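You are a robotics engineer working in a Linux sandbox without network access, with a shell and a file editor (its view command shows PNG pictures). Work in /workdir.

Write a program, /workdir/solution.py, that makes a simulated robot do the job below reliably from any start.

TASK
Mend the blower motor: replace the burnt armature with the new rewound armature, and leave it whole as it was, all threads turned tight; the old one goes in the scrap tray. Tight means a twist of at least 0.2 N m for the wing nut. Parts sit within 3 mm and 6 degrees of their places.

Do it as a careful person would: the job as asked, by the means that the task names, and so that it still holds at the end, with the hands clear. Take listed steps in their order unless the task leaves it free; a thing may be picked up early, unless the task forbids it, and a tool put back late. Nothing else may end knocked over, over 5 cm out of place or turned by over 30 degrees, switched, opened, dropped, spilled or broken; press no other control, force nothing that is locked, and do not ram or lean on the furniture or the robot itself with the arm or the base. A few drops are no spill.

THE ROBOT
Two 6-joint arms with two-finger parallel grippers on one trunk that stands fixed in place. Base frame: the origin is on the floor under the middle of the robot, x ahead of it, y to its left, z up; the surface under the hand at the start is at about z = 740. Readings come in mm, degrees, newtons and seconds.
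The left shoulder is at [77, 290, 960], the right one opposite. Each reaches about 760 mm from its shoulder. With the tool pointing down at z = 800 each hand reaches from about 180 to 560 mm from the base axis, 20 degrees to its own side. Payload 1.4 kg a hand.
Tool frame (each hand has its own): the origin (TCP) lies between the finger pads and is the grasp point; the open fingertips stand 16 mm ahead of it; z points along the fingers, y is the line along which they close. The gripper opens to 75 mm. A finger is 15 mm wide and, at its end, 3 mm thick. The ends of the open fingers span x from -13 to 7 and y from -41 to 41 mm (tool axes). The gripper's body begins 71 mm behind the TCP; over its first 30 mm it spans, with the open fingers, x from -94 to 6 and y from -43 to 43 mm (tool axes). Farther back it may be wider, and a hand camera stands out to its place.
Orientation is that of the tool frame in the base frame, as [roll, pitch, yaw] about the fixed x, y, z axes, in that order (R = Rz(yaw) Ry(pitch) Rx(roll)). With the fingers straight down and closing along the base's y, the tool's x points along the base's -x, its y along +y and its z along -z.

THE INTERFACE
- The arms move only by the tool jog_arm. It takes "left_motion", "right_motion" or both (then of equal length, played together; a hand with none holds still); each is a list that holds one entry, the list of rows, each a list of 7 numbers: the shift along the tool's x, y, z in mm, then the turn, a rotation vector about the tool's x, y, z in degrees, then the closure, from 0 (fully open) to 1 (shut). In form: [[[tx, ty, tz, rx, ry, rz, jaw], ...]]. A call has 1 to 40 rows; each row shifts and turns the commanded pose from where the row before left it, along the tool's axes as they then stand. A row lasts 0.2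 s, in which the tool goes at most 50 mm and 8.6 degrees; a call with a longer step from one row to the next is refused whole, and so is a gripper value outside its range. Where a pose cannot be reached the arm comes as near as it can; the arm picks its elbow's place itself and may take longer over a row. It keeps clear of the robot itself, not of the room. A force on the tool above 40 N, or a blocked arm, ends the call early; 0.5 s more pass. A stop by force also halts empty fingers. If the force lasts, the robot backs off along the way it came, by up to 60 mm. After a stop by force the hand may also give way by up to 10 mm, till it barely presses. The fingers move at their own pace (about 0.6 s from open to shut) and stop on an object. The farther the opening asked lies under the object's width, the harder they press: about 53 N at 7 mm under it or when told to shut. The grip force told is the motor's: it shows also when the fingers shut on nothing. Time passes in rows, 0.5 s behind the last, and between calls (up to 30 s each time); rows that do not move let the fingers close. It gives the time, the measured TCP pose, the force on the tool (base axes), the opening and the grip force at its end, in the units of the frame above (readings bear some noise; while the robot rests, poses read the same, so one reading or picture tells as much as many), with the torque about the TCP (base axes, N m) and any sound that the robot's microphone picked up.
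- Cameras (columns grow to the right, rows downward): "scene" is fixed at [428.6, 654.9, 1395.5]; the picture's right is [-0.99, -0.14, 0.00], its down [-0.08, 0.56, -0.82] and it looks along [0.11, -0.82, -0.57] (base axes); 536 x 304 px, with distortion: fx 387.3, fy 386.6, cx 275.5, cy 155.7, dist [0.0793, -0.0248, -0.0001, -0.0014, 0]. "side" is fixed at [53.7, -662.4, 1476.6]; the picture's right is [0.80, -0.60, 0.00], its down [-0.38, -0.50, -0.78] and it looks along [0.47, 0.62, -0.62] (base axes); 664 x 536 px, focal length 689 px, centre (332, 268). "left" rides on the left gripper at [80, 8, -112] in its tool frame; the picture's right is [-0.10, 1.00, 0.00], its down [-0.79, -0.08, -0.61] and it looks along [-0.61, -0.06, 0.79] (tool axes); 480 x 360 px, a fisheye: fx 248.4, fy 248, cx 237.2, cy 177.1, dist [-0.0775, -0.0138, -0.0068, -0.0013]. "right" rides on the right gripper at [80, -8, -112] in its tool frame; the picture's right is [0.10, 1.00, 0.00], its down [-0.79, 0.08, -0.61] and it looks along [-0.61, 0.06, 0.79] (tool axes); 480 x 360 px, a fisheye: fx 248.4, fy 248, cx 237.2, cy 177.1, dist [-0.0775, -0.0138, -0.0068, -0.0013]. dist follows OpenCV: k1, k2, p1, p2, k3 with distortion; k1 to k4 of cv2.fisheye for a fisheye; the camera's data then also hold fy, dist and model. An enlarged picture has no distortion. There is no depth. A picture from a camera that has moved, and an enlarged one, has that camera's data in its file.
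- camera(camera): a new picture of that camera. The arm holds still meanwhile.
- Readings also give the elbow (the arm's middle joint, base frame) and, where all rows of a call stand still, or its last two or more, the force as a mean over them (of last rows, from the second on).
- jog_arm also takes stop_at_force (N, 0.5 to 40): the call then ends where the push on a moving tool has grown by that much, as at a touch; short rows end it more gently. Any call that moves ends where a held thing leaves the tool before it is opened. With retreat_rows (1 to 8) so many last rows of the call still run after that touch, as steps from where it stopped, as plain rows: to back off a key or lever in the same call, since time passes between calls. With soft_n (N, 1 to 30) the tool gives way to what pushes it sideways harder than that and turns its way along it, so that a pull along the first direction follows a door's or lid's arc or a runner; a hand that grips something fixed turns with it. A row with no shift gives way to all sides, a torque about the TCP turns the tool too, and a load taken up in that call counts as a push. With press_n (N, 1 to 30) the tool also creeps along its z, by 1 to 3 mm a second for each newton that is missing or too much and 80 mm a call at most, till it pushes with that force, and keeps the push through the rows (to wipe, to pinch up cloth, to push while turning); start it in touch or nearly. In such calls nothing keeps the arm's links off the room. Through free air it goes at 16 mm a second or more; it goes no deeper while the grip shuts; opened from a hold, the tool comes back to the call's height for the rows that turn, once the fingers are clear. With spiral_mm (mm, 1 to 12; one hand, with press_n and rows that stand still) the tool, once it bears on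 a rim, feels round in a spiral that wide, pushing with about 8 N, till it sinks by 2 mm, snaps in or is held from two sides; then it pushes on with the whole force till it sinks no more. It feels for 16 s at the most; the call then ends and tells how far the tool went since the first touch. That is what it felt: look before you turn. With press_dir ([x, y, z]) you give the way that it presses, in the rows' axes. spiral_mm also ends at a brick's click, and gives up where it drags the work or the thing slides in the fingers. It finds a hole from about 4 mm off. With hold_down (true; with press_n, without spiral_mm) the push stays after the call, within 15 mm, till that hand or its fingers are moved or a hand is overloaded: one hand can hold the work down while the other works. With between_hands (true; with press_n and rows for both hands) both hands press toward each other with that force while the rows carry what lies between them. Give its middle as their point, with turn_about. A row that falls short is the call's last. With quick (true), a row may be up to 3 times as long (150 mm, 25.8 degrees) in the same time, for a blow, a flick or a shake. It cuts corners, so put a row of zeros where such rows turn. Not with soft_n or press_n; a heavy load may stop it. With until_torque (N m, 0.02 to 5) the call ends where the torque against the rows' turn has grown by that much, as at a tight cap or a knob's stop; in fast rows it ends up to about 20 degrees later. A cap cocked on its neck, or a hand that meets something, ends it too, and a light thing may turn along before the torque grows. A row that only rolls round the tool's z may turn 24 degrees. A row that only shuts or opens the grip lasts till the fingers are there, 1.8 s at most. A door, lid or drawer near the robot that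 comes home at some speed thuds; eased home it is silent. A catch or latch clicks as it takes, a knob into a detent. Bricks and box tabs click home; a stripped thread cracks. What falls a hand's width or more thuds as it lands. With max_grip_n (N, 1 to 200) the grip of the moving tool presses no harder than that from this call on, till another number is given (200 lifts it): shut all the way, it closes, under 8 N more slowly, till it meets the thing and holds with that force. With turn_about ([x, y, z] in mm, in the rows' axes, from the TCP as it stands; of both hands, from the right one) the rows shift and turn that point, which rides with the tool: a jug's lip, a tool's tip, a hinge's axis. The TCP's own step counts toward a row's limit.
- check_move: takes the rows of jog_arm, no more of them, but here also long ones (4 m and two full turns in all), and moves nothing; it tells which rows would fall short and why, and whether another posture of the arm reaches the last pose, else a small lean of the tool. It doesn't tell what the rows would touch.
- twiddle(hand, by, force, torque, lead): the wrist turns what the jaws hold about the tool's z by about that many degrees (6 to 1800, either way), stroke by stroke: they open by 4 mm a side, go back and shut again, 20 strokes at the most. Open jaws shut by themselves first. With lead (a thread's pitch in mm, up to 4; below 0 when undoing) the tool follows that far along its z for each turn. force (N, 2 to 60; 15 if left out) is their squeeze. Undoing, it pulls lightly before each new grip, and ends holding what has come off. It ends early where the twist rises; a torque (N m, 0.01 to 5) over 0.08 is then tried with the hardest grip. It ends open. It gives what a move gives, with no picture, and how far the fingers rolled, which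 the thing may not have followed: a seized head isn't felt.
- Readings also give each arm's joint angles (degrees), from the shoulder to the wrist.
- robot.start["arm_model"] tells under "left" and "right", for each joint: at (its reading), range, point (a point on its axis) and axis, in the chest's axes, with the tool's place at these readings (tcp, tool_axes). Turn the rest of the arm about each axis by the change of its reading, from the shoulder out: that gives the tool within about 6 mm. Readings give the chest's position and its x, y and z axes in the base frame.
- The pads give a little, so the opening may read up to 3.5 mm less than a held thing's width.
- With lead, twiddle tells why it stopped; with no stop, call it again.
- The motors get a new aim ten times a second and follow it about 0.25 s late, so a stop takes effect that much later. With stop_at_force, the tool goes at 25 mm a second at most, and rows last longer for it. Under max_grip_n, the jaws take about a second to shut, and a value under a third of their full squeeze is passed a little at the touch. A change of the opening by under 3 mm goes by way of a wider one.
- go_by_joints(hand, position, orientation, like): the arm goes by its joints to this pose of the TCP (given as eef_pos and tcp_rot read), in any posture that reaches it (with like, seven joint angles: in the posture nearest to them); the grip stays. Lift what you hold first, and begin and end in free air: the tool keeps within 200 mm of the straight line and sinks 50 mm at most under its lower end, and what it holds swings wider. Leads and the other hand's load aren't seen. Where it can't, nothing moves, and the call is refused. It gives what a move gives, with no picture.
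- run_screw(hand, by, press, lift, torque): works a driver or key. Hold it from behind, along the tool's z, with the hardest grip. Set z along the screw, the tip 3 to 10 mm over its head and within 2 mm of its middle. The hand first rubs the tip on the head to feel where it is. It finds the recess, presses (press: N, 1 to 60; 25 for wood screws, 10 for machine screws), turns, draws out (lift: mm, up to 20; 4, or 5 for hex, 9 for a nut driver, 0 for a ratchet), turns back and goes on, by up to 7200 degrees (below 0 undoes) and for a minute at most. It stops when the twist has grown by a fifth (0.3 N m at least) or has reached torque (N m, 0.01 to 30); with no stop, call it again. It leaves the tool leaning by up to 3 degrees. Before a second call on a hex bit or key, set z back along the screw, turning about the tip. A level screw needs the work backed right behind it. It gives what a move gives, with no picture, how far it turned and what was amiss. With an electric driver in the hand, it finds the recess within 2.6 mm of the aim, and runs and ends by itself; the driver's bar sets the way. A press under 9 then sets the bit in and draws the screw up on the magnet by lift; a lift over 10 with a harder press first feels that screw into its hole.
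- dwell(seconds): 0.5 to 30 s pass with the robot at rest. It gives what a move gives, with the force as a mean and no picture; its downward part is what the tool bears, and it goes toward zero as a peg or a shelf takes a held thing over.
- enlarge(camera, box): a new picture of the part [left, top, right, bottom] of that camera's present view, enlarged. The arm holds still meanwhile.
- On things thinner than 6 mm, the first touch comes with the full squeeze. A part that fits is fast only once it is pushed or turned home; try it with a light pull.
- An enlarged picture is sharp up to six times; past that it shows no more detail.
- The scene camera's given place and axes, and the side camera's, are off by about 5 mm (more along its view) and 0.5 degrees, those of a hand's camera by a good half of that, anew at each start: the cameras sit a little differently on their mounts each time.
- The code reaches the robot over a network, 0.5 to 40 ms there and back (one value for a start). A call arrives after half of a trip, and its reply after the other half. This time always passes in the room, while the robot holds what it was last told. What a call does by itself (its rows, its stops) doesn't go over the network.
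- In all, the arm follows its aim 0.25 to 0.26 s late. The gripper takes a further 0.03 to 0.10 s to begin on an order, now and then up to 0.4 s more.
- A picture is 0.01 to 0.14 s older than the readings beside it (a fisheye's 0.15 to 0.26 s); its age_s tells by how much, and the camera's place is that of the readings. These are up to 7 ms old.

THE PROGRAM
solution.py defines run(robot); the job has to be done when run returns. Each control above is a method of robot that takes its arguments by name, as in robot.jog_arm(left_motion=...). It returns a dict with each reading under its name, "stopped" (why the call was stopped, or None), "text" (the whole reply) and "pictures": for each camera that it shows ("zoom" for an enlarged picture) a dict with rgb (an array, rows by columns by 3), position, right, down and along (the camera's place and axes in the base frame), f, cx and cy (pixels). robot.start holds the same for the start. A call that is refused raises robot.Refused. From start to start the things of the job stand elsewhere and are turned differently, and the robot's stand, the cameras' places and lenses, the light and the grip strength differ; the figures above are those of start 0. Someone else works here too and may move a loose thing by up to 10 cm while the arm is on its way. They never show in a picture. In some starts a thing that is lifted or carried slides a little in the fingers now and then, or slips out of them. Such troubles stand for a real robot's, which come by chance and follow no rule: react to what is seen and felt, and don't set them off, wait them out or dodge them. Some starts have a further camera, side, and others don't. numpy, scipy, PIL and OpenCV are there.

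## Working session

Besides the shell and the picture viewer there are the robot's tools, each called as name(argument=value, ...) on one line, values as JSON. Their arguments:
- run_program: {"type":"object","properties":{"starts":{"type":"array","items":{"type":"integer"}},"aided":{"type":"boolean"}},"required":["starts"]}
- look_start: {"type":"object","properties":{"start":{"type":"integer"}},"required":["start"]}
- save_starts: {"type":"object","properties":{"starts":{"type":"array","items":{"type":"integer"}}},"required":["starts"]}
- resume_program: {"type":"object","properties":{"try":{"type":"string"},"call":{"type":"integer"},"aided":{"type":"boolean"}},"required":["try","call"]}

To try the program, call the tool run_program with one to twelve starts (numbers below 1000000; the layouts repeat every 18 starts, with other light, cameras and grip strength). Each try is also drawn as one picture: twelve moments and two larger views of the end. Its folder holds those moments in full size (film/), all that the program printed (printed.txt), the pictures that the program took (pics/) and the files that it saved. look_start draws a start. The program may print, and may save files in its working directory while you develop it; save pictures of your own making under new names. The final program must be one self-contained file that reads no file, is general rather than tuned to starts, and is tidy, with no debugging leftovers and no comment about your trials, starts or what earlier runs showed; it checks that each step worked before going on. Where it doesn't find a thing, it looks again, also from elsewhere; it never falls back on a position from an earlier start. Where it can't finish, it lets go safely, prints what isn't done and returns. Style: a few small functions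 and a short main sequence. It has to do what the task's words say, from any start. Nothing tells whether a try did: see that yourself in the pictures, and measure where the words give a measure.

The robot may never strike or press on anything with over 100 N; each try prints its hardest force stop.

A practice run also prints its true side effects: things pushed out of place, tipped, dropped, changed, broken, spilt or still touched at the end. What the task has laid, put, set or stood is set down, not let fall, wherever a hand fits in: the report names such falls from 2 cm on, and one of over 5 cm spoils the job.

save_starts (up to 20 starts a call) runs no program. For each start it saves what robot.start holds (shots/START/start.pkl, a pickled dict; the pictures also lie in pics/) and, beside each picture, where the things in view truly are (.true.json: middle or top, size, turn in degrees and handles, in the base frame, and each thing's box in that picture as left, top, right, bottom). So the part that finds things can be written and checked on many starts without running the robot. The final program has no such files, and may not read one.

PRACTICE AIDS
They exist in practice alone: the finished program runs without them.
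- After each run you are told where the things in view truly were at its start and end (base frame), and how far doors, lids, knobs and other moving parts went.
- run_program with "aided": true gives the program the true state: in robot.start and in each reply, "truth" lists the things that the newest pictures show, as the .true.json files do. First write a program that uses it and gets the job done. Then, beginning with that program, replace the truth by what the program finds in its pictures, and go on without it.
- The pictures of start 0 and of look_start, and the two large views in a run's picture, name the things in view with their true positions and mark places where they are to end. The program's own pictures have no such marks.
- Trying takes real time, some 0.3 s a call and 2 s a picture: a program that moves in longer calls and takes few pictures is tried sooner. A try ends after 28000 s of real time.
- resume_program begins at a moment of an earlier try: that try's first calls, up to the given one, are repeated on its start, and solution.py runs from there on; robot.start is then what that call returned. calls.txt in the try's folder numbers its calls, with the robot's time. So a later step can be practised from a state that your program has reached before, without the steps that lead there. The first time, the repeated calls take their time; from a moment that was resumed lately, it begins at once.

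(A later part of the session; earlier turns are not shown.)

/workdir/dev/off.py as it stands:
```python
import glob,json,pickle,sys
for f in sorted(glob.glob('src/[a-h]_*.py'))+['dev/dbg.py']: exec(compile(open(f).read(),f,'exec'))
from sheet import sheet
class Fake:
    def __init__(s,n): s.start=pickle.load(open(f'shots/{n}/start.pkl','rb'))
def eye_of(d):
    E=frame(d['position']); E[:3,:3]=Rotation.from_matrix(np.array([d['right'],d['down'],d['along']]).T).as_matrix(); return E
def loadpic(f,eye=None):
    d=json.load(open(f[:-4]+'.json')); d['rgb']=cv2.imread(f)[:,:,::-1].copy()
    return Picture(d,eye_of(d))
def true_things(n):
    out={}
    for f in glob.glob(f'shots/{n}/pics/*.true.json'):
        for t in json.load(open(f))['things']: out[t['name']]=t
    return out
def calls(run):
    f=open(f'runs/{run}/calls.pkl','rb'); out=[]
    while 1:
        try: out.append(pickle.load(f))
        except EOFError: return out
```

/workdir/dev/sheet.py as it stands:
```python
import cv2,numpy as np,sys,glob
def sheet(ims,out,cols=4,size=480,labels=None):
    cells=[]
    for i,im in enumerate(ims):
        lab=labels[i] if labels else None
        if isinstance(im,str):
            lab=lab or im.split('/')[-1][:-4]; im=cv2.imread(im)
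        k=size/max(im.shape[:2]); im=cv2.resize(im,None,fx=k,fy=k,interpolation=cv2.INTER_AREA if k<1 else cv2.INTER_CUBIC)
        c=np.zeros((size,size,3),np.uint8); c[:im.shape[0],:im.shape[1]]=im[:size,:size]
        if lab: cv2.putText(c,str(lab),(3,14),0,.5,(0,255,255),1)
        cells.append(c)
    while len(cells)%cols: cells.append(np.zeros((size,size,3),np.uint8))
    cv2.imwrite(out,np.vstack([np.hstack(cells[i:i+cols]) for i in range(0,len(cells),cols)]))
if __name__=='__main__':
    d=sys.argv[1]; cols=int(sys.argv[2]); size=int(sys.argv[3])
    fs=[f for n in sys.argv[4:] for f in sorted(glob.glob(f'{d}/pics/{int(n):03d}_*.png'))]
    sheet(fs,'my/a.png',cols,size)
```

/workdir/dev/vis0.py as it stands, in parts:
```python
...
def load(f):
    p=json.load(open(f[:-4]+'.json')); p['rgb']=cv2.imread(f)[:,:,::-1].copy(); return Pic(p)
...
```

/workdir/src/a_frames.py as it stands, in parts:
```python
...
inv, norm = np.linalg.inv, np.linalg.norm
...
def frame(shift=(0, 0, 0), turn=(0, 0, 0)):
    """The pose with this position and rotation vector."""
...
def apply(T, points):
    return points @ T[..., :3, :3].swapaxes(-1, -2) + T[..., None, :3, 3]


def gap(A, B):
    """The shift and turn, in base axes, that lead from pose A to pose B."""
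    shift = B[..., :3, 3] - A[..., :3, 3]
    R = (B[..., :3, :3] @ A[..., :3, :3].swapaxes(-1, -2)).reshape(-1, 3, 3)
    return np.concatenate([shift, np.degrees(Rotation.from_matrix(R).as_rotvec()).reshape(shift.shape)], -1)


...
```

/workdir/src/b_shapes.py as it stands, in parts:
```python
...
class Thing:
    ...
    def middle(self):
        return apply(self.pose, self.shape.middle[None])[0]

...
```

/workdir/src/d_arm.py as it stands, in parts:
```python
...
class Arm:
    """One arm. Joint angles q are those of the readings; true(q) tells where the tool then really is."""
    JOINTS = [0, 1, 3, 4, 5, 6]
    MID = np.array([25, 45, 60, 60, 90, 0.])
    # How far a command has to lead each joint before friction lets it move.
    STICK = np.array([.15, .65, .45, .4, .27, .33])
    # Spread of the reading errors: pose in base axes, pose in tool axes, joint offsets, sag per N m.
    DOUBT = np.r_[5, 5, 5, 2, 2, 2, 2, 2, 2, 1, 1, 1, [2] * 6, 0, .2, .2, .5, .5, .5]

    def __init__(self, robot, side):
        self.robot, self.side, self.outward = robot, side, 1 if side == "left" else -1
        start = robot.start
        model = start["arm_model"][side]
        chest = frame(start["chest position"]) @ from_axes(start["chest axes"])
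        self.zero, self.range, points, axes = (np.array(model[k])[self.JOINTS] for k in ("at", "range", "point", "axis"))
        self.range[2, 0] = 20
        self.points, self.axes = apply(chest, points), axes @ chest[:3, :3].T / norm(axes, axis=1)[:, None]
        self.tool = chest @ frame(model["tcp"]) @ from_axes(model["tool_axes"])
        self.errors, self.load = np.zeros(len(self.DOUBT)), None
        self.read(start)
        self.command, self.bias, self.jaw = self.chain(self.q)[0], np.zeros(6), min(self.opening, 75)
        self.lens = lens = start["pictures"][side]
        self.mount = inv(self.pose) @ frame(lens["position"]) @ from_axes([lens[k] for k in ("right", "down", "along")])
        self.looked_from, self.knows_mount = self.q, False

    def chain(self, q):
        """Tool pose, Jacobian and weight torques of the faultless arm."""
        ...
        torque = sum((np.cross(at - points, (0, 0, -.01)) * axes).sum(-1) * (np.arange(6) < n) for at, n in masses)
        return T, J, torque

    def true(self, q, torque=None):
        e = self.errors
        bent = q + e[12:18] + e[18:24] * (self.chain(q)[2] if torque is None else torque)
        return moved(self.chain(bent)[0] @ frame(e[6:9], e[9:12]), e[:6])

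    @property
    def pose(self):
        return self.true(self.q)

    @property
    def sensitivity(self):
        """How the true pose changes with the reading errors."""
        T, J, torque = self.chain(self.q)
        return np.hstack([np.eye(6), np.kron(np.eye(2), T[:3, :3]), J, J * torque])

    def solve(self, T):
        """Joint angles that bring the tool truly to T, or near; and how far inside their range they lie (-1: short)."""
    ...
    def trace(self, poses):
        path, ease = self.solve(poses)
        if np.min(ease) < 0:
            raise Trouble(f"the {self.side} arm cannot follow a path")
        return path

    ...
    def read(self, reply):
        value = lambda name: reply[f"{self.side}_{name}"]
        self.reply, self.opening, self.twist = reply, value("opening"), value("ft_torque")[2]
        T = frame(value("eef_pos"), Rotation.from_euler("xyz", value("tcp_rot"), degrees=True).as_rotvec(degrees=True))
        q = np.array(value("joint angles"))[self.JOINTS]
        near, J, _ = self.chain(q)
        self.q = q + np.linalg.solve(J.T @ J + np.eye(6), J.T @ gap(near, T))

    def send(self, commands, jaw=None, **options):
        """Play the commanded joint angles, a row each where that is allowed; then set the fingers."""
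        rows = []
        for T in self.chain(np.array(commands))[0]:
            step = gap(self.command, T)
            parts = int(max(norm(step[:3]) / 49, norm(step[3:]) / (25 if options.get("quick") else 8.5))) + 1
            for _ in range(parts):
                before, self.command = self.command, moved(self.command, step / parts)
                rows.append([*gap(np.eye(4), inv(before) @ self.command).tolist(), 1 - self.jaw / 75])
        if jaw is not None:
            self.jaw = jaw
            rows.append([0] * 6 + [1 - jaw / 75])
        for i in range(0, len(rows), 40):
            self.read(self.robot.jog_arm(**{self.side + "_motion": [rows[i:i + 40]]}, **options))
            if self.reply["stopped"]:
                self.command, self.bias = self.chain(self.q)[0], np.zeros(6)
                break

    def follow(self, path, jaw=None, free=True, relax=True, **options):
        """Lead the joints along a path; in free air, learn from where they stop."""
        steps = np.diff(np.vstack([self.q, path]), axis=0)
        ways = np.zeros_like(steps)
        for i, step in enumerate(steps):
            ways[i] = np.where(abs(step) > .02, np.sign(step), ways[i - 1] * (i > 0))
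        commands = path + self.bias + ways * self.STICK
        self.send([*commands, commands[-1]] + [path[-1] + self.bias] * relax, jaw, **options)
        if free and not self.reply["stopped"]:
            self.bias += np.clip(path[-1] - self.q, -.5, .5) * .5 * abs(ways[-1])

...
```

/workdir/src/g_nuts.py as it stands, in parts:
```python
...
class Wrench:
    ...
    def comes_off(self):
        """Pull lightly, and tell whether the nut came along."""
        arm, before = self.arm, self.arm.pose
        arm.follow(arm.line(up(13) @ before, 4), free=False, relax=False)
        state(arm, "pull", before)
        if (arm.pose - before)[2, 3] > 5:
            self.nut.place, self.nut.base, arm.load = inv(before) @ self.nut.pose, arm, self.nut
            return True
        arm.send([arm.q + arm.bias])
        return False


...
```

```bash
cd /workdir; cat > dev/stiff.py <<'EOF'
exec(open('dev/off.py').read())
import sys
def rebuild(run):
    n=int(run.split('start')[1]); r=Fake(n); arms={s:Arm(r,s) for s in ('left','right')}
    out=[]
    for i,(name,kw,rep) in enumerate(calls(run)):
        if name!='jog_arm': continue
        for s,a in arms.items():
            if s+'_motion' not in kw: continue
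            prev=a.q.copy()
            for row in kw[s+'_motion'][0]: a.command=a.command@frame(row[:3],row[3:6])
            a.read(rep); q=a.q.copy()
            for _ in range(8):
                T,J,_=a.chain(q); q=q+np.linalg.solve(J,gap(T,a.command))
            out.append(dict(i=i+1,s=s,q=a.q.copy(),c=q,prev=prev,o=a.opening,F=rep[s+'_force'],arm=a,g=rep[s+'_grasp_force']))
    return out
if __name__=='__main__':
    for run in sys.argv[1:]:
        for d in rebuild(run):
            if d['i']>230:
                a=d['arm']; T,J,tq=a.chain(d['q'])
                print(d['i'],d['s'][0],d['o'],'c-q',d['c']-d['q'],'way',np.sign(np.round(d['q']-d['prev'],1)).astype(int),'Jz',(J[2]/np.pi*180).round(0),'z',T[2,3].round())
EOF
PYTHONPATH=$PYTHONPATH:dev python3 dev/stiff.py 021_start0 | head -90
```

```text
231 l 20.4 c-q [-0.15  0.32 -0.86 -0.16  0.36 -0.21] way [-1  1  1 -1 -1 -1] Jz [  -0. -275. -209.  -47.    9.   -1.] z 783.0
232 l 20.4 c-q [-0.22  1.87 -0.18 -1.86  0.3  -0.29] way [-1  1  1 -1  1  1] Jz [  -0. -275. -203.  -46.   10.   -1.] z 777.0
233 l 40.4 c-q [-0.21  0.36 -0.75 -0.44  0.26 -0.22] way [1 0 0 1 0 0] Jz [  -0. -274. -202.  -45.   10.   -1.] z 777.0
234 l 40.4 c-q [ 0.05  0.78 -0.53 -0.3   0.5  -0.  ] way [ 1 -1  1  1  1  1] Jz [  -0. -259. -239.  -48.   10.   -1.] z 820.0
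236 l 36.4 c-q [-0.11  0.6  -0.66 -0.27  0.37 -0.14] way [1 0 0 0 0 0] Jz [  -0. -259. -240.  -48.   10.   -1.] z 820.0
237 l 36.4 c-q [-0.09  0.42 -0.43 -0.37  0.18 -0.53] way [ 1  1 -1  1  1  1] Jz [  -0. -444. -327.  -93.   36.   -1.] z 882.0
239 l 36.4 c-q [-0.25  0.63 -0.8  -0.05  0.13 -0.26] way [-1  1 -1 -1 -1 -1] Jz [  -0. -466. -321.  -92.   35.   -1.] z 854.0
241 l 36.4 c-q [-0.12  0.63 -0.76  0.11  0.33 -0.12] way [-1  1 -1  1  1  1] Jz [  -0. -472. -319.  -89.   35.   -1.] z 847.0
242 l 7.4 c-q [-0.12  0.55 -0.66 -0.1   0.17 -0.2 ] way [ 0  0 -1  1  1  0] Jz [  -0. -472. -318.  -89.   36.   -1.] z 847.0
243 l 7.4 c-q [ 0.05 -1.24 -1.42 -2.07  1.11 -0.3 ] way [-1 -1 -1  1 -1  1] Jz [  -0. -458. -315.  -72.   35.   -2.] z 885.0
244 l 7.4 c-q [-0.08 -1.27 -1.34 -1.94  1.02 -0.46] way [ 1  0 -1 -1  1  1] Jz [  -0. -459. -316.  -72.   35.   -2.] z 885.0
245 l 7.4 c-q [ 0.02 -1.14 -1.52 -1.81  1.24 -0.19] way [-1 -1 -1 -1  0  0] Jz [  -0. -461. -319.  -76.   35.   -2.] z 889.0
246 l 7.4 c-q [ 0.14 -1.18 -1.5  -2.07  1.24 -0.19] way [-1 -1 -1  0  1  0] Jz [  -0. -463. -322.  -77.   35.   -2.] z 893.0
248 l 7.4 c-q [ 0.09 -0.69 -2.09 -1.41  1.16 -0.11] way [-1 -1 -1  1 -1 -1] Jz [  -0. -454. -317.  -66.   35.   -3.] z 938.0
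249 l 7.4 c-q [ 0.13  0.27 -4.03 -0.38  0.44 -0.16] way [ 1  1 -1  1 -1 -1] Jz [  -0. -535. -308.  -72.   -1.    0.] z 950.0
250 l 7.4 c-q [-0.04  0.44 -3.77 -1.34  0.35 -0.57] way [ 1 -1  1 -1  1  1] Jz [  -0. -560. -337.  -85.   -2.    0.] z 859.0
252 l 7.5 c-q [-0.05 -0.18 -1.25 -2.43  0.14 -0.14] way [-1 -1  1 -1 -1 -1] Jz [  -0. -566. -345.  -94.   -2.    0.] z 858.0
254 l 7.5 c-q [-0.05 -0.18 -1.53 -2.   -0.03 -0.11] way [ 0 -1  1 -1  0  1] Jz [  -0. -567. -347.  -95.   -3.    0.] z 858.0
255 l 7.5 c-q [ 0.01  0.09 -2.39 -1.48  0.32 -0.05] way [-1 -1  1 -1 -1  0] Jz [  -0. -567. -348.  -97.   -4.    1.] z 858.0
256 l 7.5 c-q [-0.02  0.28 -2.59 -1.28  0.19 -0.19] way [ 1 -1  1 -1  1  1] Jz [  -0. -567. -348.  -97.   -3.    1.] z 858.0
257 l 7.5 c-q [-0.06 -0.02 -2.08 -1.76  0.17 -0.09] way [ 0  1 -1  1  0  0] Jz [  -0. -568. -348.  -97.   -3.    1.] z 858.0
258 l 7.5 c-q [-0.05 -0.09 -2.25 -1.89  0.12 -0.15] way [ 0  0  0 -1  0  0] Jz [  -0. -568. -348.  -97.   -3.    1.] z 858.0
259 l 7.5 c-q [ 0.   -0.12 -2.32 -2.07  0.27 -0.13] way [-1 -1 -1  0 -1  0] Jz [  -0. -568. -349.  -98.   -4.    1.] z 859.0
261 l 7.5 c-q [ 0.03 -0.04 -2.23 -1.93  0.27 -0.16] way [ 0  1 -1  1  0  0] Jz [  -0. -568. -348.  -97.   -4.    1.] z 858.0
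262 l 7.5 c-q [-0.07 -0.06 -2.22 -2.14  0.14 -0.2 ] way [ 1  0 -1  0  1  0] Jz [  -0. -569. -349.  -98.   -3.    1.] z 860.0
263 l 7.5 c-q [ 0.06  0.01 -2.55 -1.91  0.25 -0.2 ] way [-1 -1  1 -1  0  0] Jz [  -0. -570. -350.  -99.   -3.    1.] z 860.0
264 l 7.5 c-q [-0.07 -0.12 -2.79 -1.95  0.24 -0.22] way [1 1 0 0 0 0] Jz [  -0. -569. -349.  -98.   -3.    1.] z 858.0
265 l 7.5 c-q [-0.09 -0.2  -2.79 -1.72  0.2  -0.13] way [ 0  0 -1 -1  0 -1] Jz [  -0. -571. -351.  -99.   -3.    1.] z 859.0
266 l 7.5 c-q [-0.03 -0.26 -2.56 -2.2   0.22 -0.24] way [-1  0 -1  1  0  0] Jz [  -0. -571. -350.  -99.   -3.    1.] z 861.0
268 l 7.5 c-q [-0.02 -0.07 -2.35 -1.86  0.23 -0.18] way [ 0 -1  0  0  0  0] Jz [  -0. -571. -351.  -99.   -3.    1.] z 862.0
269 l 7.5 c-q [ 0.12 -0.33 -2.47 -1.84  0.29 -0.17] way [-1  1  1 -1 -1  0] Jz [  -0. -570. -350.  -98.   -4.    1.] z 859.0
270 l 7.5 c-q [ 0.09 -0.53 -2.37 -2.14  0.23 -0.19] way [ 1  1 -1  1  0  0] Jz [  -0. -570. -349.  -97.   -4.    1.] z 858.0
271 l 7.5 c-q [-0.06 -0.44 -3.   -1.42  0.11 -0.27] way [ 1 -1  1 -1  1  1] Jz [  -0. -570. -350.  -99.   -3.    1.] z 858.0
272 l 7.5 c-q [-0.05 -0.66 -2.39 -2.23  0.19 -0.05] way [-1  1 -1  1  0 -1] Jz [  -0. -569. -348.  -97.   -3.    1.] z 858.0
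273 l 7.5 c-q [-0.08 -0.62 -2.99 -1.43  0.18 -0.13] way [ 0 -1  1 -1  0  0] Jz [  -0. -570. -350.  -99.   -3.    0.] z 858.0
275 l 7.5 c-q [-0.02 -0.43 -2.9  -1.43  0.07 -0.22] way [-1  1 -1  1 -1  1] Jz [  -0. -570. -350.  -98.   -3.    1.] z 858.0
276 l 7.5 c-q [-0.   -0.42 -2.82 -1.66 -0.02 -0.22] way [ 0 -1 -1  1  0  0] Jz [  -0. -570. -350.  -98.   -3.    1.] z 860.0
277 l 7.5 c-q [-0.02 -0.45 -2.85 -1.79  0.15 -0.16] way [ 0  0 -1  1 -1  0] Jz [  -0. -570. -350.  -98.   -4.    1.] z 861.0
278 l 7.5 c-q [-0.08 -0.58 -1.94 -2.28  0.13 -0.21] way [ 1  1 -1  1  1  0] Jz [  -0. -573. -352. -100.   -4.    1.] z 865.0
279 l 7.5 c-q [-0.09 -0.67 -2.5  -2.15  0.11 -0.2 ] way [ 0  0  1 -1  0  0] Jz [  -0. -571. -350.  -98.   -4.    1.] z 861.0
280 l 7.5 c-q [-0.09 -0.81 -2.12 -2.56  0.12 -0.17] way [ 0  1 -1  1  0  0] Jz [  -0. -571. -350.  -99.   -4.    1.] z 862.0
281 l 7.5 c-q [-0.08  0.14 -1.55 -2.56  0.01 -0.26] way [ 0  1  1 -1  1  0] Jz [  -0. -573. -351. -101.   -3.    1.] z 848.0
282 l 36.5 c-q [-0.07 -0.34 -1.26 -0.31  0.15 -0.25] way [ 0 -1 -1 -1  0  1] Jz [  -0. -585. -363. -112.   -3.    1.] z 860.0
283 l 36.5 c-q [-0.04  0.96 -1.44  0.08  0.32 -0.01] way [-1 -1  1 -1 -1 -1] Jz [  -0. -569. -381. -129.   -3.    0.] z 919.0
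285 l 36.5 c-q [-0.06  1.39 -2.07  0.64  0.31 -0.04] way [-1  1 -1  1  1  1] Jz [  -0. -522. -312.  -61.   14.    0.] z 905.0
287 l 36.5 c-q [ 0.02  0.27 -1.51  0.23  0.18 -0.14] way [-1 -1 -1 -1  1  1] Jz [  -0. -532. -323.  -72.   14.    1.] z 913.0
288 l 36.5 c-q [ 0.06  0.59 -1.4   0.28  0.1  -0.21] way [-1 -1  1 -1 -1 -1] Jz [  -0. -565. -374. -122.    1.   -0.] z 916.0
289 l 36.5 c-q [ 0.1   1.37 -1.86  0.5   0.29 -0.21] way [ 0  1  1 -1 -1 -1] Jz [  -0. -564. -370. -121.    0.    0.] z 887.0
291 l 36.5 c-q [ 0.17  0.97 -1.02 -0.13  0.36  0.01] way [ 1  1 -1 -1  1  1] Jz [  -0. -587. -369. -120.    2.    0.] z 853.0
293 l 36.5 c-q [ 0.17  0.76 -0.99  0.22  0.47 -0.17] way [ 1  1 -1  1  1  1] Jz [  -0. -591. -367. -118.    3.   -0.] z 841.0
294 l 36.5 c-q [ 0.18  0.86 -1.18  0.14  0.42 -0.15] way [ 0 -1  1  1  1  0] Jz [  -0. -588. -364. -116.    4.   -0.] z 838.0
295 l 36.5 c-q [ 0.14  0.87 -1.34 -0.14  0.35 -0.08] way [1 0 1 1 1 0] Jz [  -0. -585. -361. -113.    4.   -0.] z 835.0
296 l 7.5 c-q [ 0.12  0.79 -0.85 -0.22  0.39 -0.13] way [ 0  0 -1  0  0  0] Jz [  -0. -587. -362. -114.    4.   -0.] z 838.0
297 l 7.5 c-q [ 0.22  0.01 -2.27  0.17  0.43 -0.16] way [-1  0 -1  1  0  0] Jz [  -0. -582. -358. -109.    4.   -0.] z 839.0
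298 l 7.5 c-q [ 0.15 -0.07 -1.7  -1.45  0.4  -0.1 ] way [ 0  1 -1  1  0  0] Jz [  -0. -578. -354. -104.    4.   -0.] z 839.0
299 l 7.5 c-q [ 0.1  -0.26 -1.76 -2.07  0.36 -0.15] way [ 1 -1 -1  1  0  0] Jz [  -0. -578. -353. -104.    4.   -0.] z 839.0
300 l 7.5 c-q [ 0.13 -0.51 -1.99 -2.11  0.43 -0.13] way [ 0  0  1 -1  0  0] Jz [  -0. -578. -353. -104.    4.   -0.] z 839.0
302 l 7.5 c-q [ 0.11 -0.73 -3.53 -1.29  0.4  -0.06] way [ 0  1 -1  1  0 -1] Jz [  -0. -566. -341.  -89.    4.   -1.] z 874.0
303 l 7.5 c-q [-0.   -1.2  -1.53 -2.7   0.97 -0.2 ] way [ 1 -1  1 -1  1  1] Jz [  -0. -465. -337.  -96.   18.   -1.] z 893.0
305 l 7.5 c-q [ 0.01 -0.49 -1.44 -2.66  0.57 -0.26] way [-1  1  1 -1 -1  1] Jz [  -0. -468. -335.  -97.   15.   -0.] z 881.0
307 l 7.5 c-q [-0.06 -0.93 -1.39 -2.41  0.6  -0.12] way [-1  0  1 -1 -1 -1] Jz [  -0. -469. -336.  -99.   14.   -0.] z 880.0
308 l 7.5 c-q [-0.02 -1.16 -1.39 -2.45  0.57 -0.21] way [-1  0  1 -1  0  0] Jz [  -0. -469. -337. -100.   14.   -0.] z 880.0
309 l 7.5 c-q [ 0.03 -0.94 -1.8  -2.43  0.71 -0.12] way [ 0 -1  1 -1 -1  0] Jz [  -0. -468. -338. -101.   14.   -0.] z 881.0
310 l 7.5 c-q [ 0.09 -1.12 -1.65 -2.74  0.62 -0.01] way [-1  1 -1  1  0 -1] Jz [  -0. -470. -339. -102.   14.   -0.] z 883.0
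311 l 7.5 c-q [ 0.05 -1.17 -1.57 -2.87  0.67 -0.06] way [ 1 -1 -1 -1 -1  1] Jz [  -0. -471. -340. -103.   14.    0.] z 884.0
312 l 7.5 c-q [-0.09 -1.24 -1.75 -2.41  0.44 -0.09] way [ 1  0  1 -1  1  0] Jz [  -0. -473. -342. -105.   14.   -0.] z 885.0
314 l 7.5 c-q [ 0.05 -0.68 -1.78 -2.68  0.66 -0.01] way [ 0  0 -1  1 -1  1] Jz [  -0. -469. -339. -101.   14.    0.] z 884.0
315 l 7.5 c-q [ 0.11 -0.68 -1.81 -2.4   0.82 -0.08] way [-1  0 -1 -1 -1  0] Jz [  -0. -472. -341. -103.   13.    0.] z 885.0
316 l 7.5 c-q [ 0.05 -0.66 -1.88 -2.41  0.57 -0.07] way [ 1  0  0 -1  1  0] Jz [  -0. -472. -342. -104.   14.    0.] z 886.0
317 l 7.5 c-q [ 0.09 -0.69 -1.72 -2.51  0.46 -0.06] way [ 0  1 -1  0  0  0] Jz [  -0. -473. -343. -104.   14.    0.] z 886.0
318 l 7.5 c-q [ 0.18 -0.75 -1.79 -2.42  0.59 -0.13] way [-1  1  1 -1 -1  1] Jz [  -0. -473. -342. -104.   14.    0.] z 885.0
320 l 7.5 c-q [-0.   -0.38 -1.71 -2.27  0.51 -0.16] way [ 1  1  1 -1 -1 -1] Jz [  -0. -475. -338. -107.   13.    0.] z 865.0
322 l 7.5 c-q [ 0.01 -0.81 -1.32 -2.55  0.41 -0.02] way [ 0  1  1 -1  0  1] Jz [  -0. -474. -337. -107.   13.    0.] z 862.0
323 l 7.5 c-q [ 0.01 -0.82 -1.61 -1.99  0.39  0.02] way [-1 -1  1 -1  0 -1] Jz [  -0. -474. -337. -108.   13.    1.] z 861.0
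324 l 7.5 c-q [ 0.01 -0.94 -1.44 -2.07  0.28 -0.09] way [ 0  0 -1  1  1  1] Jz [  -0. -474. -337. -108.   13.    1.] z 861.0
325 l 7.5 c-q [ 0.06 -1.04 -1.38 -1.98  0.27 -0.07] way [ 0  0  0  0 -1  0] Jz [  -0. -474. -337. -108.   13.    1.] z 861.0
326 l 7.5 c-q [-0.01 -1.11 -1.33 -1.9   0.19 -0.1 ] way [0 0 0 0 0 0] Jz [  -0. -474. -337. -108.   13.    1.] z 862.0
327 l 7.5 c-q [-0.04 -1.19 -1.29 -1.83  0.12 -0.06] way [1 0 0 0 0 0] Jz [  -0. -474. -337. -108.   13.    1.] z 862.0
329 l 7.5 c-q [ 0.04 -0.97 -1.4  -2.06  0.21 -0.1 ] way [0 0 0 0 0 0] Jz [  -0. -474. -337. -108.   13.    1.] z 862.0
330 l 7.5 c-q [ 0.   -1.05 -1.32 -2.03  0.13 -0.12] way [0 0 0 0 0 0] Jz [  -0. -474. -337. -108.   13.    1.] z 862.0
332 l 7.5 c-q [ 0.09 -0.97 -1.61 -1.52  0.27 -0.1 ] way [-1  0  0  1 -1  0] Jz [  -0. -474. -337. -108.   12.    1.] z 862.0
333 l 7.5 c-q [ 0.12 -0.97 -1.72 -1.27  0.3  -0.11] way [0 0 0 0 0 0] Jz [  -0. -474. -337. -108.   12.    1.] z 862.0
334 l 7.5 c-q [ 0.08 -0.91 -1.13 -2.1   0.19 -0.08] way [ 1 -1 -1  1  1  0] Jz [  -0. -474. -337. -107.   13.    1.] z 864.0
335 l 7.5 c-q [ 0.17 -0.91 -1.47 -1.55  0.41  0.04] way [-1  0  1 -1 -1 -1] Jz [  -0. -474. -337. -108.   12.    1.] z 862.0
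337 l 7.5 c-q [ 0.16 -0.96 -1.45 -1.43  0.28 -0.12] way [0 0 0 0 0 0] Jz [  -0. -473. -337. -107.   12.    1.] z 862.0
338 l 7.5 c-q [ 0.19 -0.99 -1.44 -1.3   0.34 -0.07] way [0 0 0 0 0 0] Jz [  -0. -473. -337. -107.   12.    1.] z 862.0
339 l 7.5 c-q [ 0.07 -1.02 -1.39 -1.23  0.07 -0.13] way [1 0 0 1 1 0] Jz [  -0. -473. -337. -107.   13.    1.] z 862.0
340 l 7.5 c-q [ 0.05  0.31 -0.85 -1.93  0.01  0.05] way [ 0  1  1 -1 -1 -1] Jz [  -0. -474. -334. -109.   13.    1.] z 853.0
341 l 36.5 c-q [ 0.09 -0.8  -0.4  -1.38  0.12 -0.1 ] way [ 0 -1 -1  1  1  0] Jz [  -0. -480. -341. -113.   13.    1.] z 861.0
342 l 36.5 c-q [ 0.08  0.36 -0.21 -0.19  0.19 -0.16] way [ 1 -1  1  1  1  1] Jz [  -0. -463. -365. -126.   13.    1.] z 915.0
```

```bash
cd /workdir; cat > dev/stiff2.py <<'EOF'
exec(open('dev/off.py').read())
import sys
def ik(a,T,q):
    for _ in range(6):
        t,J,_=a.chain(q); q=q+np.linalg.solve(J,gap(t,T))
    return q
def rebuild(run):
    n=int(run.split('start')[1]); r=Fake(n); arms={s:Arm(r,s) for s in ('left','right')}
    out=[]
    for i,(name,kw,rep) in enumerate(calls(run)):
        if name!='jog_arm': continue
        for s,a in arms.items():
            if s+'_motion' not in kw: continue
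            prev=a.q.copy(); cs=[]; rows=kw[s+'_motion'][0]
            for row in rows: a.command=a.command@frame(row[:3],row[3:6]); cs.append(a.command)
            a.read(rep)
            if len(rows)>=4 and s=='left':
                c=[ik(a,T,a.q) for T in cs[-4:]]
                if norm(c[1]-c[2])<1e-3:
                    out.append(dict(i=i+1,q=a.q.copy(),peak=c[2],way=np.sign((c[2]-c[3]).round(2)),last=c[1]-c[0],move=a.q-prev,o=a.opening,tq=a.chain(a.q)[2],Jz=np.degrees(a.chain(a.q)[1][2])))
    return out
for run in sys.argv[1:]:
    D=[d for d in rebuild(run) if d['o']>15]
    print(run,len(D))
    for j in range(6):
        E=[d for d in D if abs(d['move'][j])>1.5 and d['way'][j]*d['move'][j]>0 and abs(d['last'][j])>.05]
        if len(E)<6: continue
        y=np.array([d['peak'][j]-d['q'][j] for d in E]); w=np.array([d['way'][j] for d in E]); t=np.array([d['tq'][j] for d in E])
        A=np.c_[np.ones(len(E)),t,w,w*abs(t)] if j in (1,2,3) else np.c_[np.ones(len(E)),t,w]
        x=np.linalg.solve(A.T@A+np.diag([1e-3,1e-2,1e-3,1e-2][:A.shape[1]]),A.T@y); print('  j',j+1,len(E),x,'res',np.std(y-A@x).round(2),'tq',t.min().round(1),t.max().round(1),' mean +',y[w>0].mean().round(2),'-',y[w<0].mean().round(2))
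EOF
PYTHONPATH=$PYTHONPATH:dev python3 dev/stiff2.py 021_start0 021_start1 021_start3 021_start8 020_start0
```

```text
021_start0 99
  j 1 61 [-0.13  0.    0.11] res 0.14 tq 0.0 0.0  mean + -0.01 - -0.24
  j 2 41 [0.19 0.03 0.39 0.02] res 0.34 tq 4.7 12.2  mean + 1.03 - -0.1
  j 3 49 [-0.41 -0.07  1.27 -0.18] res 0.59 tq 3.6 5.7  mean + -0.35 - -1.11
  j 4 62 [ 0.26 -1.01  0.56 -0.41] res 0.39 tq -0.1 0.7  mean + 0.48 - -0.48
  j 5 72 [ 0.15 -0.9   0.29] res 0.2 tq -0.1 0.1  mean + 0.49 - -0.19
  j 6 73 [0.03 0.08 0.42] res 0.2 tq -0.0 0.0  mean + 0.45 - -0.38
021_start1 101
  j 1 61 [-0.09  0.    0.18] res 0.1 tq 0.0 0.0  mean + 0.1 - -0.27
  j 2 34 [-1.33  0.18  0.82 -0.02] res 0.25 tq 7.0 11.7  mean + 1.08 - -0.4
  j 3 29 [ 2.47 -0.74  2.1  -0.37] res 0.58 tq 3.9 5.5  mean + -0.99 - -1.57
  j 4 39 [ 0.67 -0.02  0.61 -0.43] res 0.4 tq -0.0 0.6  mean + 1.16 - 0.18
  j 5 73 [ 0.01 -0.66  0.25] res 0.24 tq -0.1 0.1  mean + 0.3 - -0.28
  j 6 76 [-0.    0.    0.47] res 0.17 tq 0.0 0.0  mean + 0.46 - -0.47
021_start3 84
  j 1 59 [-0.    0.    0.19] res 0.13 tq 0.0 0.0  mean + 0.19 - -0.19
  j 2 32 [ 0.39 -0.03  0.54  0.02] res 0.25 tq 4.7 11.6  mean + 0.83 - -0.54
  j 3 28 [-0.57  0.21  0.99 -0.12] res 0.46 tq 3.4 5.4  mean + 0.81 - 0.08
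  j 4 35 [-0.44 -0.52  0.42  0.04] res 0.34 tq -0.0 0.5  mean + -0.1 - -0.96
  j 5 59 [-0.02  0.79  0.46] res 0.19 tq -0.0 0.0  mean + 0.42 - -0.46
  j 6 62 [-0.05 -0.03  0.47] res 0.17 tq -0.0 0.0  mean + 0.41 - -0.52
021_start8 88
  j 1 62 [0.14 0.   0.18] res 0.16 tq 0.0 0.0  mean + 0.33 - -0.04
  j 2 35 [-1.12  0.06  0.29  0.05] res 0.33 tq 4.9 11.6  mean + 0.14 - -1.3
  j 3 31 [-0.57  0.07 -0.08  0.09] res 0.35 tq 3.5 5.7  mean + 0.1 - -0.57
  j 4 36 [0.56 0.39 0.3  0.51] res 0.43 tq 0.0 0.7  mean + 1.07 - 0.23
  j 5 59 [-0.2   0.52  0.17] res 0.23 tq -0.1 0.0  mean + -0.05 - -0.36
  j 6 62 [0.16 0.01 0.43] res 0.2 tq -0.0 0.0  mean + 0.59 - -0.27
020_start0 54
  j 1 40 [-0.11  0.    0.17] res 0.08 tq 0.0 0.0  mean + 0.06 - -0.27
  j 2 12 [ 0.49 -0.1  -0.34  0.13] res 0.11 tq 7.4 11.3  mean + 0.5 - -0.89
  j 3 22 [ 3.12 -0.64 -1.93  0.41] res 0.29 tq 4.0 5.3  mean + 0.13 - -0.5
  j 4 28 [ 0.48 -1.25  0.01  1.42] res 0.31 tq 0.1 0.3  mean + 0.52 - -0.26
  j 5 47 [0.02 0.22 0.39] res 0.15 tq -0.1 0.1  mean + 0.39 - -0.35
  j 6 48 [ 0.21 -0.03  0.46] res 0.17 tq -0.0 0.0  mean + 0.67 - -0.26
```

```bash
cd /workdir; python3 - <<'EOF'
import re
s=open('src/d_arm.py').read()
s=s.replace('''    STICK = np.array([.15, .65, .45, .4, .27, .33])
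''','''    STICK = np.array([.15, .65, .45, .4, .27, .33])
    STIFFNESS = np.array([1.4, 1.4, 1.4, .175, .175, .175])  # N m per degree
''')
s=s.replace("self.errors, self.load = np.zeros(len(self.DOUBT)), None","self.errors, self.load, self.weight = np.zeros(len(self.DOUBT)), None, 0")
old=s[s.index("    def follow("):s.index("    @property\n    def hand")]
new='''    def holding(self, q):
        """The command that keeps the soft joints at q, with the weight that they bear."""
        if not self.weight:
            return q + self.bias
        T, J, _ = self.chain(q)
        lever = T[..., :3, :3] @ apply(self.load.place, self.load.shape.middle[None])[0]
        rises = np.degrees(J[..., 2, :]) + np.cross(J[..., 3:, :].swapaxes(-1, -2), lever[..., None, :])[..., 2]
        return q + self.bias + self.weight * rises / 1000 / self.STIFFNESS

    def follow(self, path, free=True, relax=True, urge=0, **options):
        """Lead the joints along a path; in free air, learn from where they stop."""
        before = self.q
        steps = np.diff(np.vstack([before, path]), axis=0)
        ways = np.zeros_like(steps)
        for i, step in enumerate(steps):
            ways[i] = np.where(abs(step) > .02, np.sign(step), ways[i - 1] * (i > 0))
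        commands = self.holding(path) + ways * (self.STICK + urge)
        self.send([*commands, commands[-1]] + [self.holding(path[-1])] * relax, **options)
        if free and not self.reply["stopped"]:
            self.bias += np.clip(path[-1] - self.q, -.5, .5) * .5 * (abs(self.q - before) > .15)

    def settle(self, T, within=1.0, tries=6):
        """Bring the tool to T through free air."""
        q, urge = self.trace(T), np.zeros(6)
        lever = norm(self.chain(q)[1][:3], axis=0) + 1
        for _ in range(tries):
            if norm(gap(self.pose, T) * [1, 1, .6, .7, .7, .7]) < within:
                return
            before, aim = self.q, np.where(abs(q - self.q) * lever > .3 * within, q, self.q)
            self.follow(aim[None], urge=urge)
            urge = (urge + .15) * (abs(self.q - before) < abs(aim - before) / 3)

    def grip(self, opening):
        self.send([self.holding(self.q)], opening)

'''
s=s.replace(old,new)
s=s.replace("self.command, self.bias = self.chain(self.q)[0], np.zeros(6)\n                break","self.command = self.chain(self.q)[0]\n                break")
open('src/d_arm.py','w').write(s)
s=open('src/g_nuts.py').read()
s=s.replace("arm.send([arm.q + arm.bias])","arm.send([arm.holding(arm.q)])")
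open('src/g_nuts.py','w').write(s)
EOF
grep -n "stopped\|!!" runs/02*/log.txt | head; grep -n "grasp\|pull" runs/021_start0/log.txt | head -20 | cut -c1-220
```

```text
18:#16 18s grasp 0 True z 98.85 at [489.33  24.37 858.1 ] [-0.82 -0.7  -2.21 -0.08  0.06  0.02] F [1.2, -1.5, 0.0] M [-0.16, 0.05, 0.05] o 30.7 53.2 q [ 34  49  63  49 104  32] b [-0.09 -0.18  0.14 -0.25  0.22  0.  ]
21:#21 24s grasp -80 False z 99.08 at [492.18  28.6  860.57] [-2.48  0.19  0.71  0.16  0.6   0.02] F [-2.7, 0.9, 0.6] M [-0.01, 0.12, 0.01] o 12.3 52.6 q [ 29  53  55  58  71 -48] b [-0.09 -0.18  0.22 -0.35  0.07 -0.04]
22:#25 31s grasp -81 True z 99.32 at [491.51  30.69 861.56] [-2.88  0.37  0.77 -0.1   0.53 -0.11] F [0.1, -0.1, -0.6] M [-0.03, 0.1, 0.01] o 30.6 52.7 q [ 28  53  56  58  71 -49] b [-0.08 -0.    0.01 -0.23  0.03 -0.04]
23:#29 39s grasp -80 False z 99.57 at [491.87  28.11 860.59] [-2.82 -0.3   0.23 -0.16  0.65 -0.12] F [0.0, 0.4, 0.2] M [-0.05, 0.05, -0.02] o 12.3 53.4 q [ 29  53  55  58  70 -48] b [-0.08  0.07 -0.07 -0.26  0.06 -0.04]
24:#33 45s grasp -80 True z 99.82 at [491.82  30.08 863.02] [-2.56 -0.24  1.73 -0.14  0.68 -0.02] F [-2.4, 1.1, 0.7] M [-0.02, 0.12, -0.07] o 30.6 52.3 q [ 28  53  55  58  70 -48] b [-0.07  0.06  0.12 -0.38  0.06 -0.07]
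27:#38 53s grasp -81 False z 100.12 at [491.58  28.35 860.84] [-2.97 -0.   -0.06  0.07  0.53 -0.06] F [-1.9, 1.3, 0.4] M [-0.01, 0.01, -0.01] o 12.3 52.9 q [ 29  53  55  59  70 -49] b [-0.09  0.09  0.06 -0.4   0.   -0.06
28:#42 60s grasp -80 True z 100.37 at [491.4   29.44 863.12] [-2.78 -0.82  1.28 -0.15  0.37  0.02] F [-0.2, -0.2, 1.6] M [-0.06, -0.02, -0.02] o 30.6 53.1 q [ 29  52  56  58  71 -48] b [-0.06  0.22 -0.05 -0.25  0.01 -0.0
29:#46 66s grasp -81 False z 100.62 at [491.76  27.86 861.06] [-2.74 -0.49 -0.34 -0.12  0.45 -0.06] F [-1.6, 0.3, 0.6] M [-0.01, 0.02, -0.04] o 12.3 52.9 q [ 29  53  55  58  71 -48] b [-0.07  0.32 -0.3  -0.03  0.03 -0.08
30:#50 74s grasp -80 True z 100.87 at [491.9   30.04 862.  ] [-2.27 -0.21 -0.34  0.02  0.5  -0.25] F [-0.1, 0.4, 0.0] M [0.03, 0.07, 0.02] o 30.6 52.9 q [ 29  53  55  58  71 -48] b [-0.08  0.26 -0.23 -0.19  0.08  0.03]
33:#55 81s grasp -81 False z 101.10 at [491.88  28.07 861.82] [-2.68 -0.27 -0.07 -0.06  0.58  0.07] F [-1.8, 1.1, -0.2] M [-0.05, -0.01, -0.02] o 12.3 52.7 q [ 29  53  54  58  71 -49] b [-0.1   0.31 -0.32 -0.13  0.07 -0.
34:#59 88s grasp -81 True z 101.35 at [491.79  29.49 862.58] [-2.45 -0.75 -0.23 -0.18  0.4  -0.06] F [1.1, -0.7, 0.8] M [0.02, 0.09, -0.07] o 30.6 52.7 q [ 29  53  55  58  71 -48] b [-0.13  0.46 -0.57  0.12  0.03 -0.08]
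35:#63 95s grasp -80 False z 101.60 at [491.89  28.37 863.33] [-2.64  0.04  0.94  0.    0.56  0.12] F [0.5, -0.4, 1.0] M [-0.03, 0.03, 0.01] o 12.3 53.1 q [ 29  53  55  58  71 -48] b [-0.1   0.53 -0.61  0.11 -0.04 -0.12]
36:#67 102s grasp -80 True z 101.85 at [492.08  28.89 860.29] [-2.12 -1.36 -3.02  0.19  0.71 -0.17] F [-3.2, 1.5, 0.6] M [-0.01, -0.02, 0.04] o 30.6 53.2 q [ 29  53  54  58  71 -48] b [-0.14  0.28 -0.43  0.13 -0.06 -0.06
39:#73 110s grasp -81 False z 102.15 at [492.28  27.98 863.27] [-2.29 -0.27  0.33 -0.16  0.45  0.06] F [-0.5, -0.5, 0.4] M [0.0, 0.09, 0.03] o 12.3 52.9 q [ 29  53  55  58  70 -49] b [-0.22  0.6  -0.83  0.39 -0.06 -0.12]
40:#77 117s grasp -80 True z 102.40 at [491.92  30.48 862.62] [-2.3   0.33 -1.25 -0.15  0.81 -0.04] F [-2.8, 0.5, -0.2] M [0.0, 0.0, 0.02] o 30.7 53.0 q [ 28  53  55  58  70 -48] b [-0.17  0.53 -0.83  0.39  0.04 -0.12]
41:#81 124s grasp -80 False z 102.65 at [491.79  28.87 864.2 ] [-2.74  0.63  0.76 -0.13  0.6   0.11] F [-2.1, 0.8, 0.5] M [0.01, -0.05, -0.02] o 12.3 52.8 q [ 29  53  55  58  71 -48] b [-0.15  0.64 -0.97  0.4   0.08 -0.1
42:#85 130s grasp -81 True z 102.90 at [491.89  28.99 865.81] [-2.36 -1.17  1.43 -0.11  0.54 -0.1 ] F [-0.1, -0.3, 1.6] M [-0.03, 0.09, -0.02] o 30.6 52.6 q [ 29  53  54  59  70 -49] b [-0.16  0.63 -0.75  0.24  0.1  -0.1
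45:#90 138s grasp -81 False z 103.16 at [492.32  27.98 862.97] [-2.23 -0.21 -0.97  0.17  0.39  0.09] F [-0.2, 0.2, 0.5] M [-0.06, 0.03, -0.02] o 12.3 53.2 q [ 29  53  54  58  71 -48] b [-0.21  0.63 -0.84  0.32 -0.03 -0.2
46:#94 145s grasp -80 True z 103.41 at [491.96  30.67 864.14] [-2.25  0.57 -0.74  0.01  0.6  -0.25] F [-3.8, 0.9, -0.4] M [-0.03, 0.04, 0.01] o 30.6 53.3 q [ 28  53  55  59  71 -49] b [-0.21  0.62 -0.91  0.32  0.01 -0.14
47:#98 152s grasp -80 False z 103.66 at [492.22  27.98 864.44] [-2.29 -0.21 -0.   -0.25  0.26  0.17] F [-0.1, -1.4, 1.3] M [-0.01, 0.02, 0.0] o 12.3 53.2 q [ 29  52  55  58  71 -47] b [-0.25  0.87 -1.16  0.57 -0.02 -0.23
```

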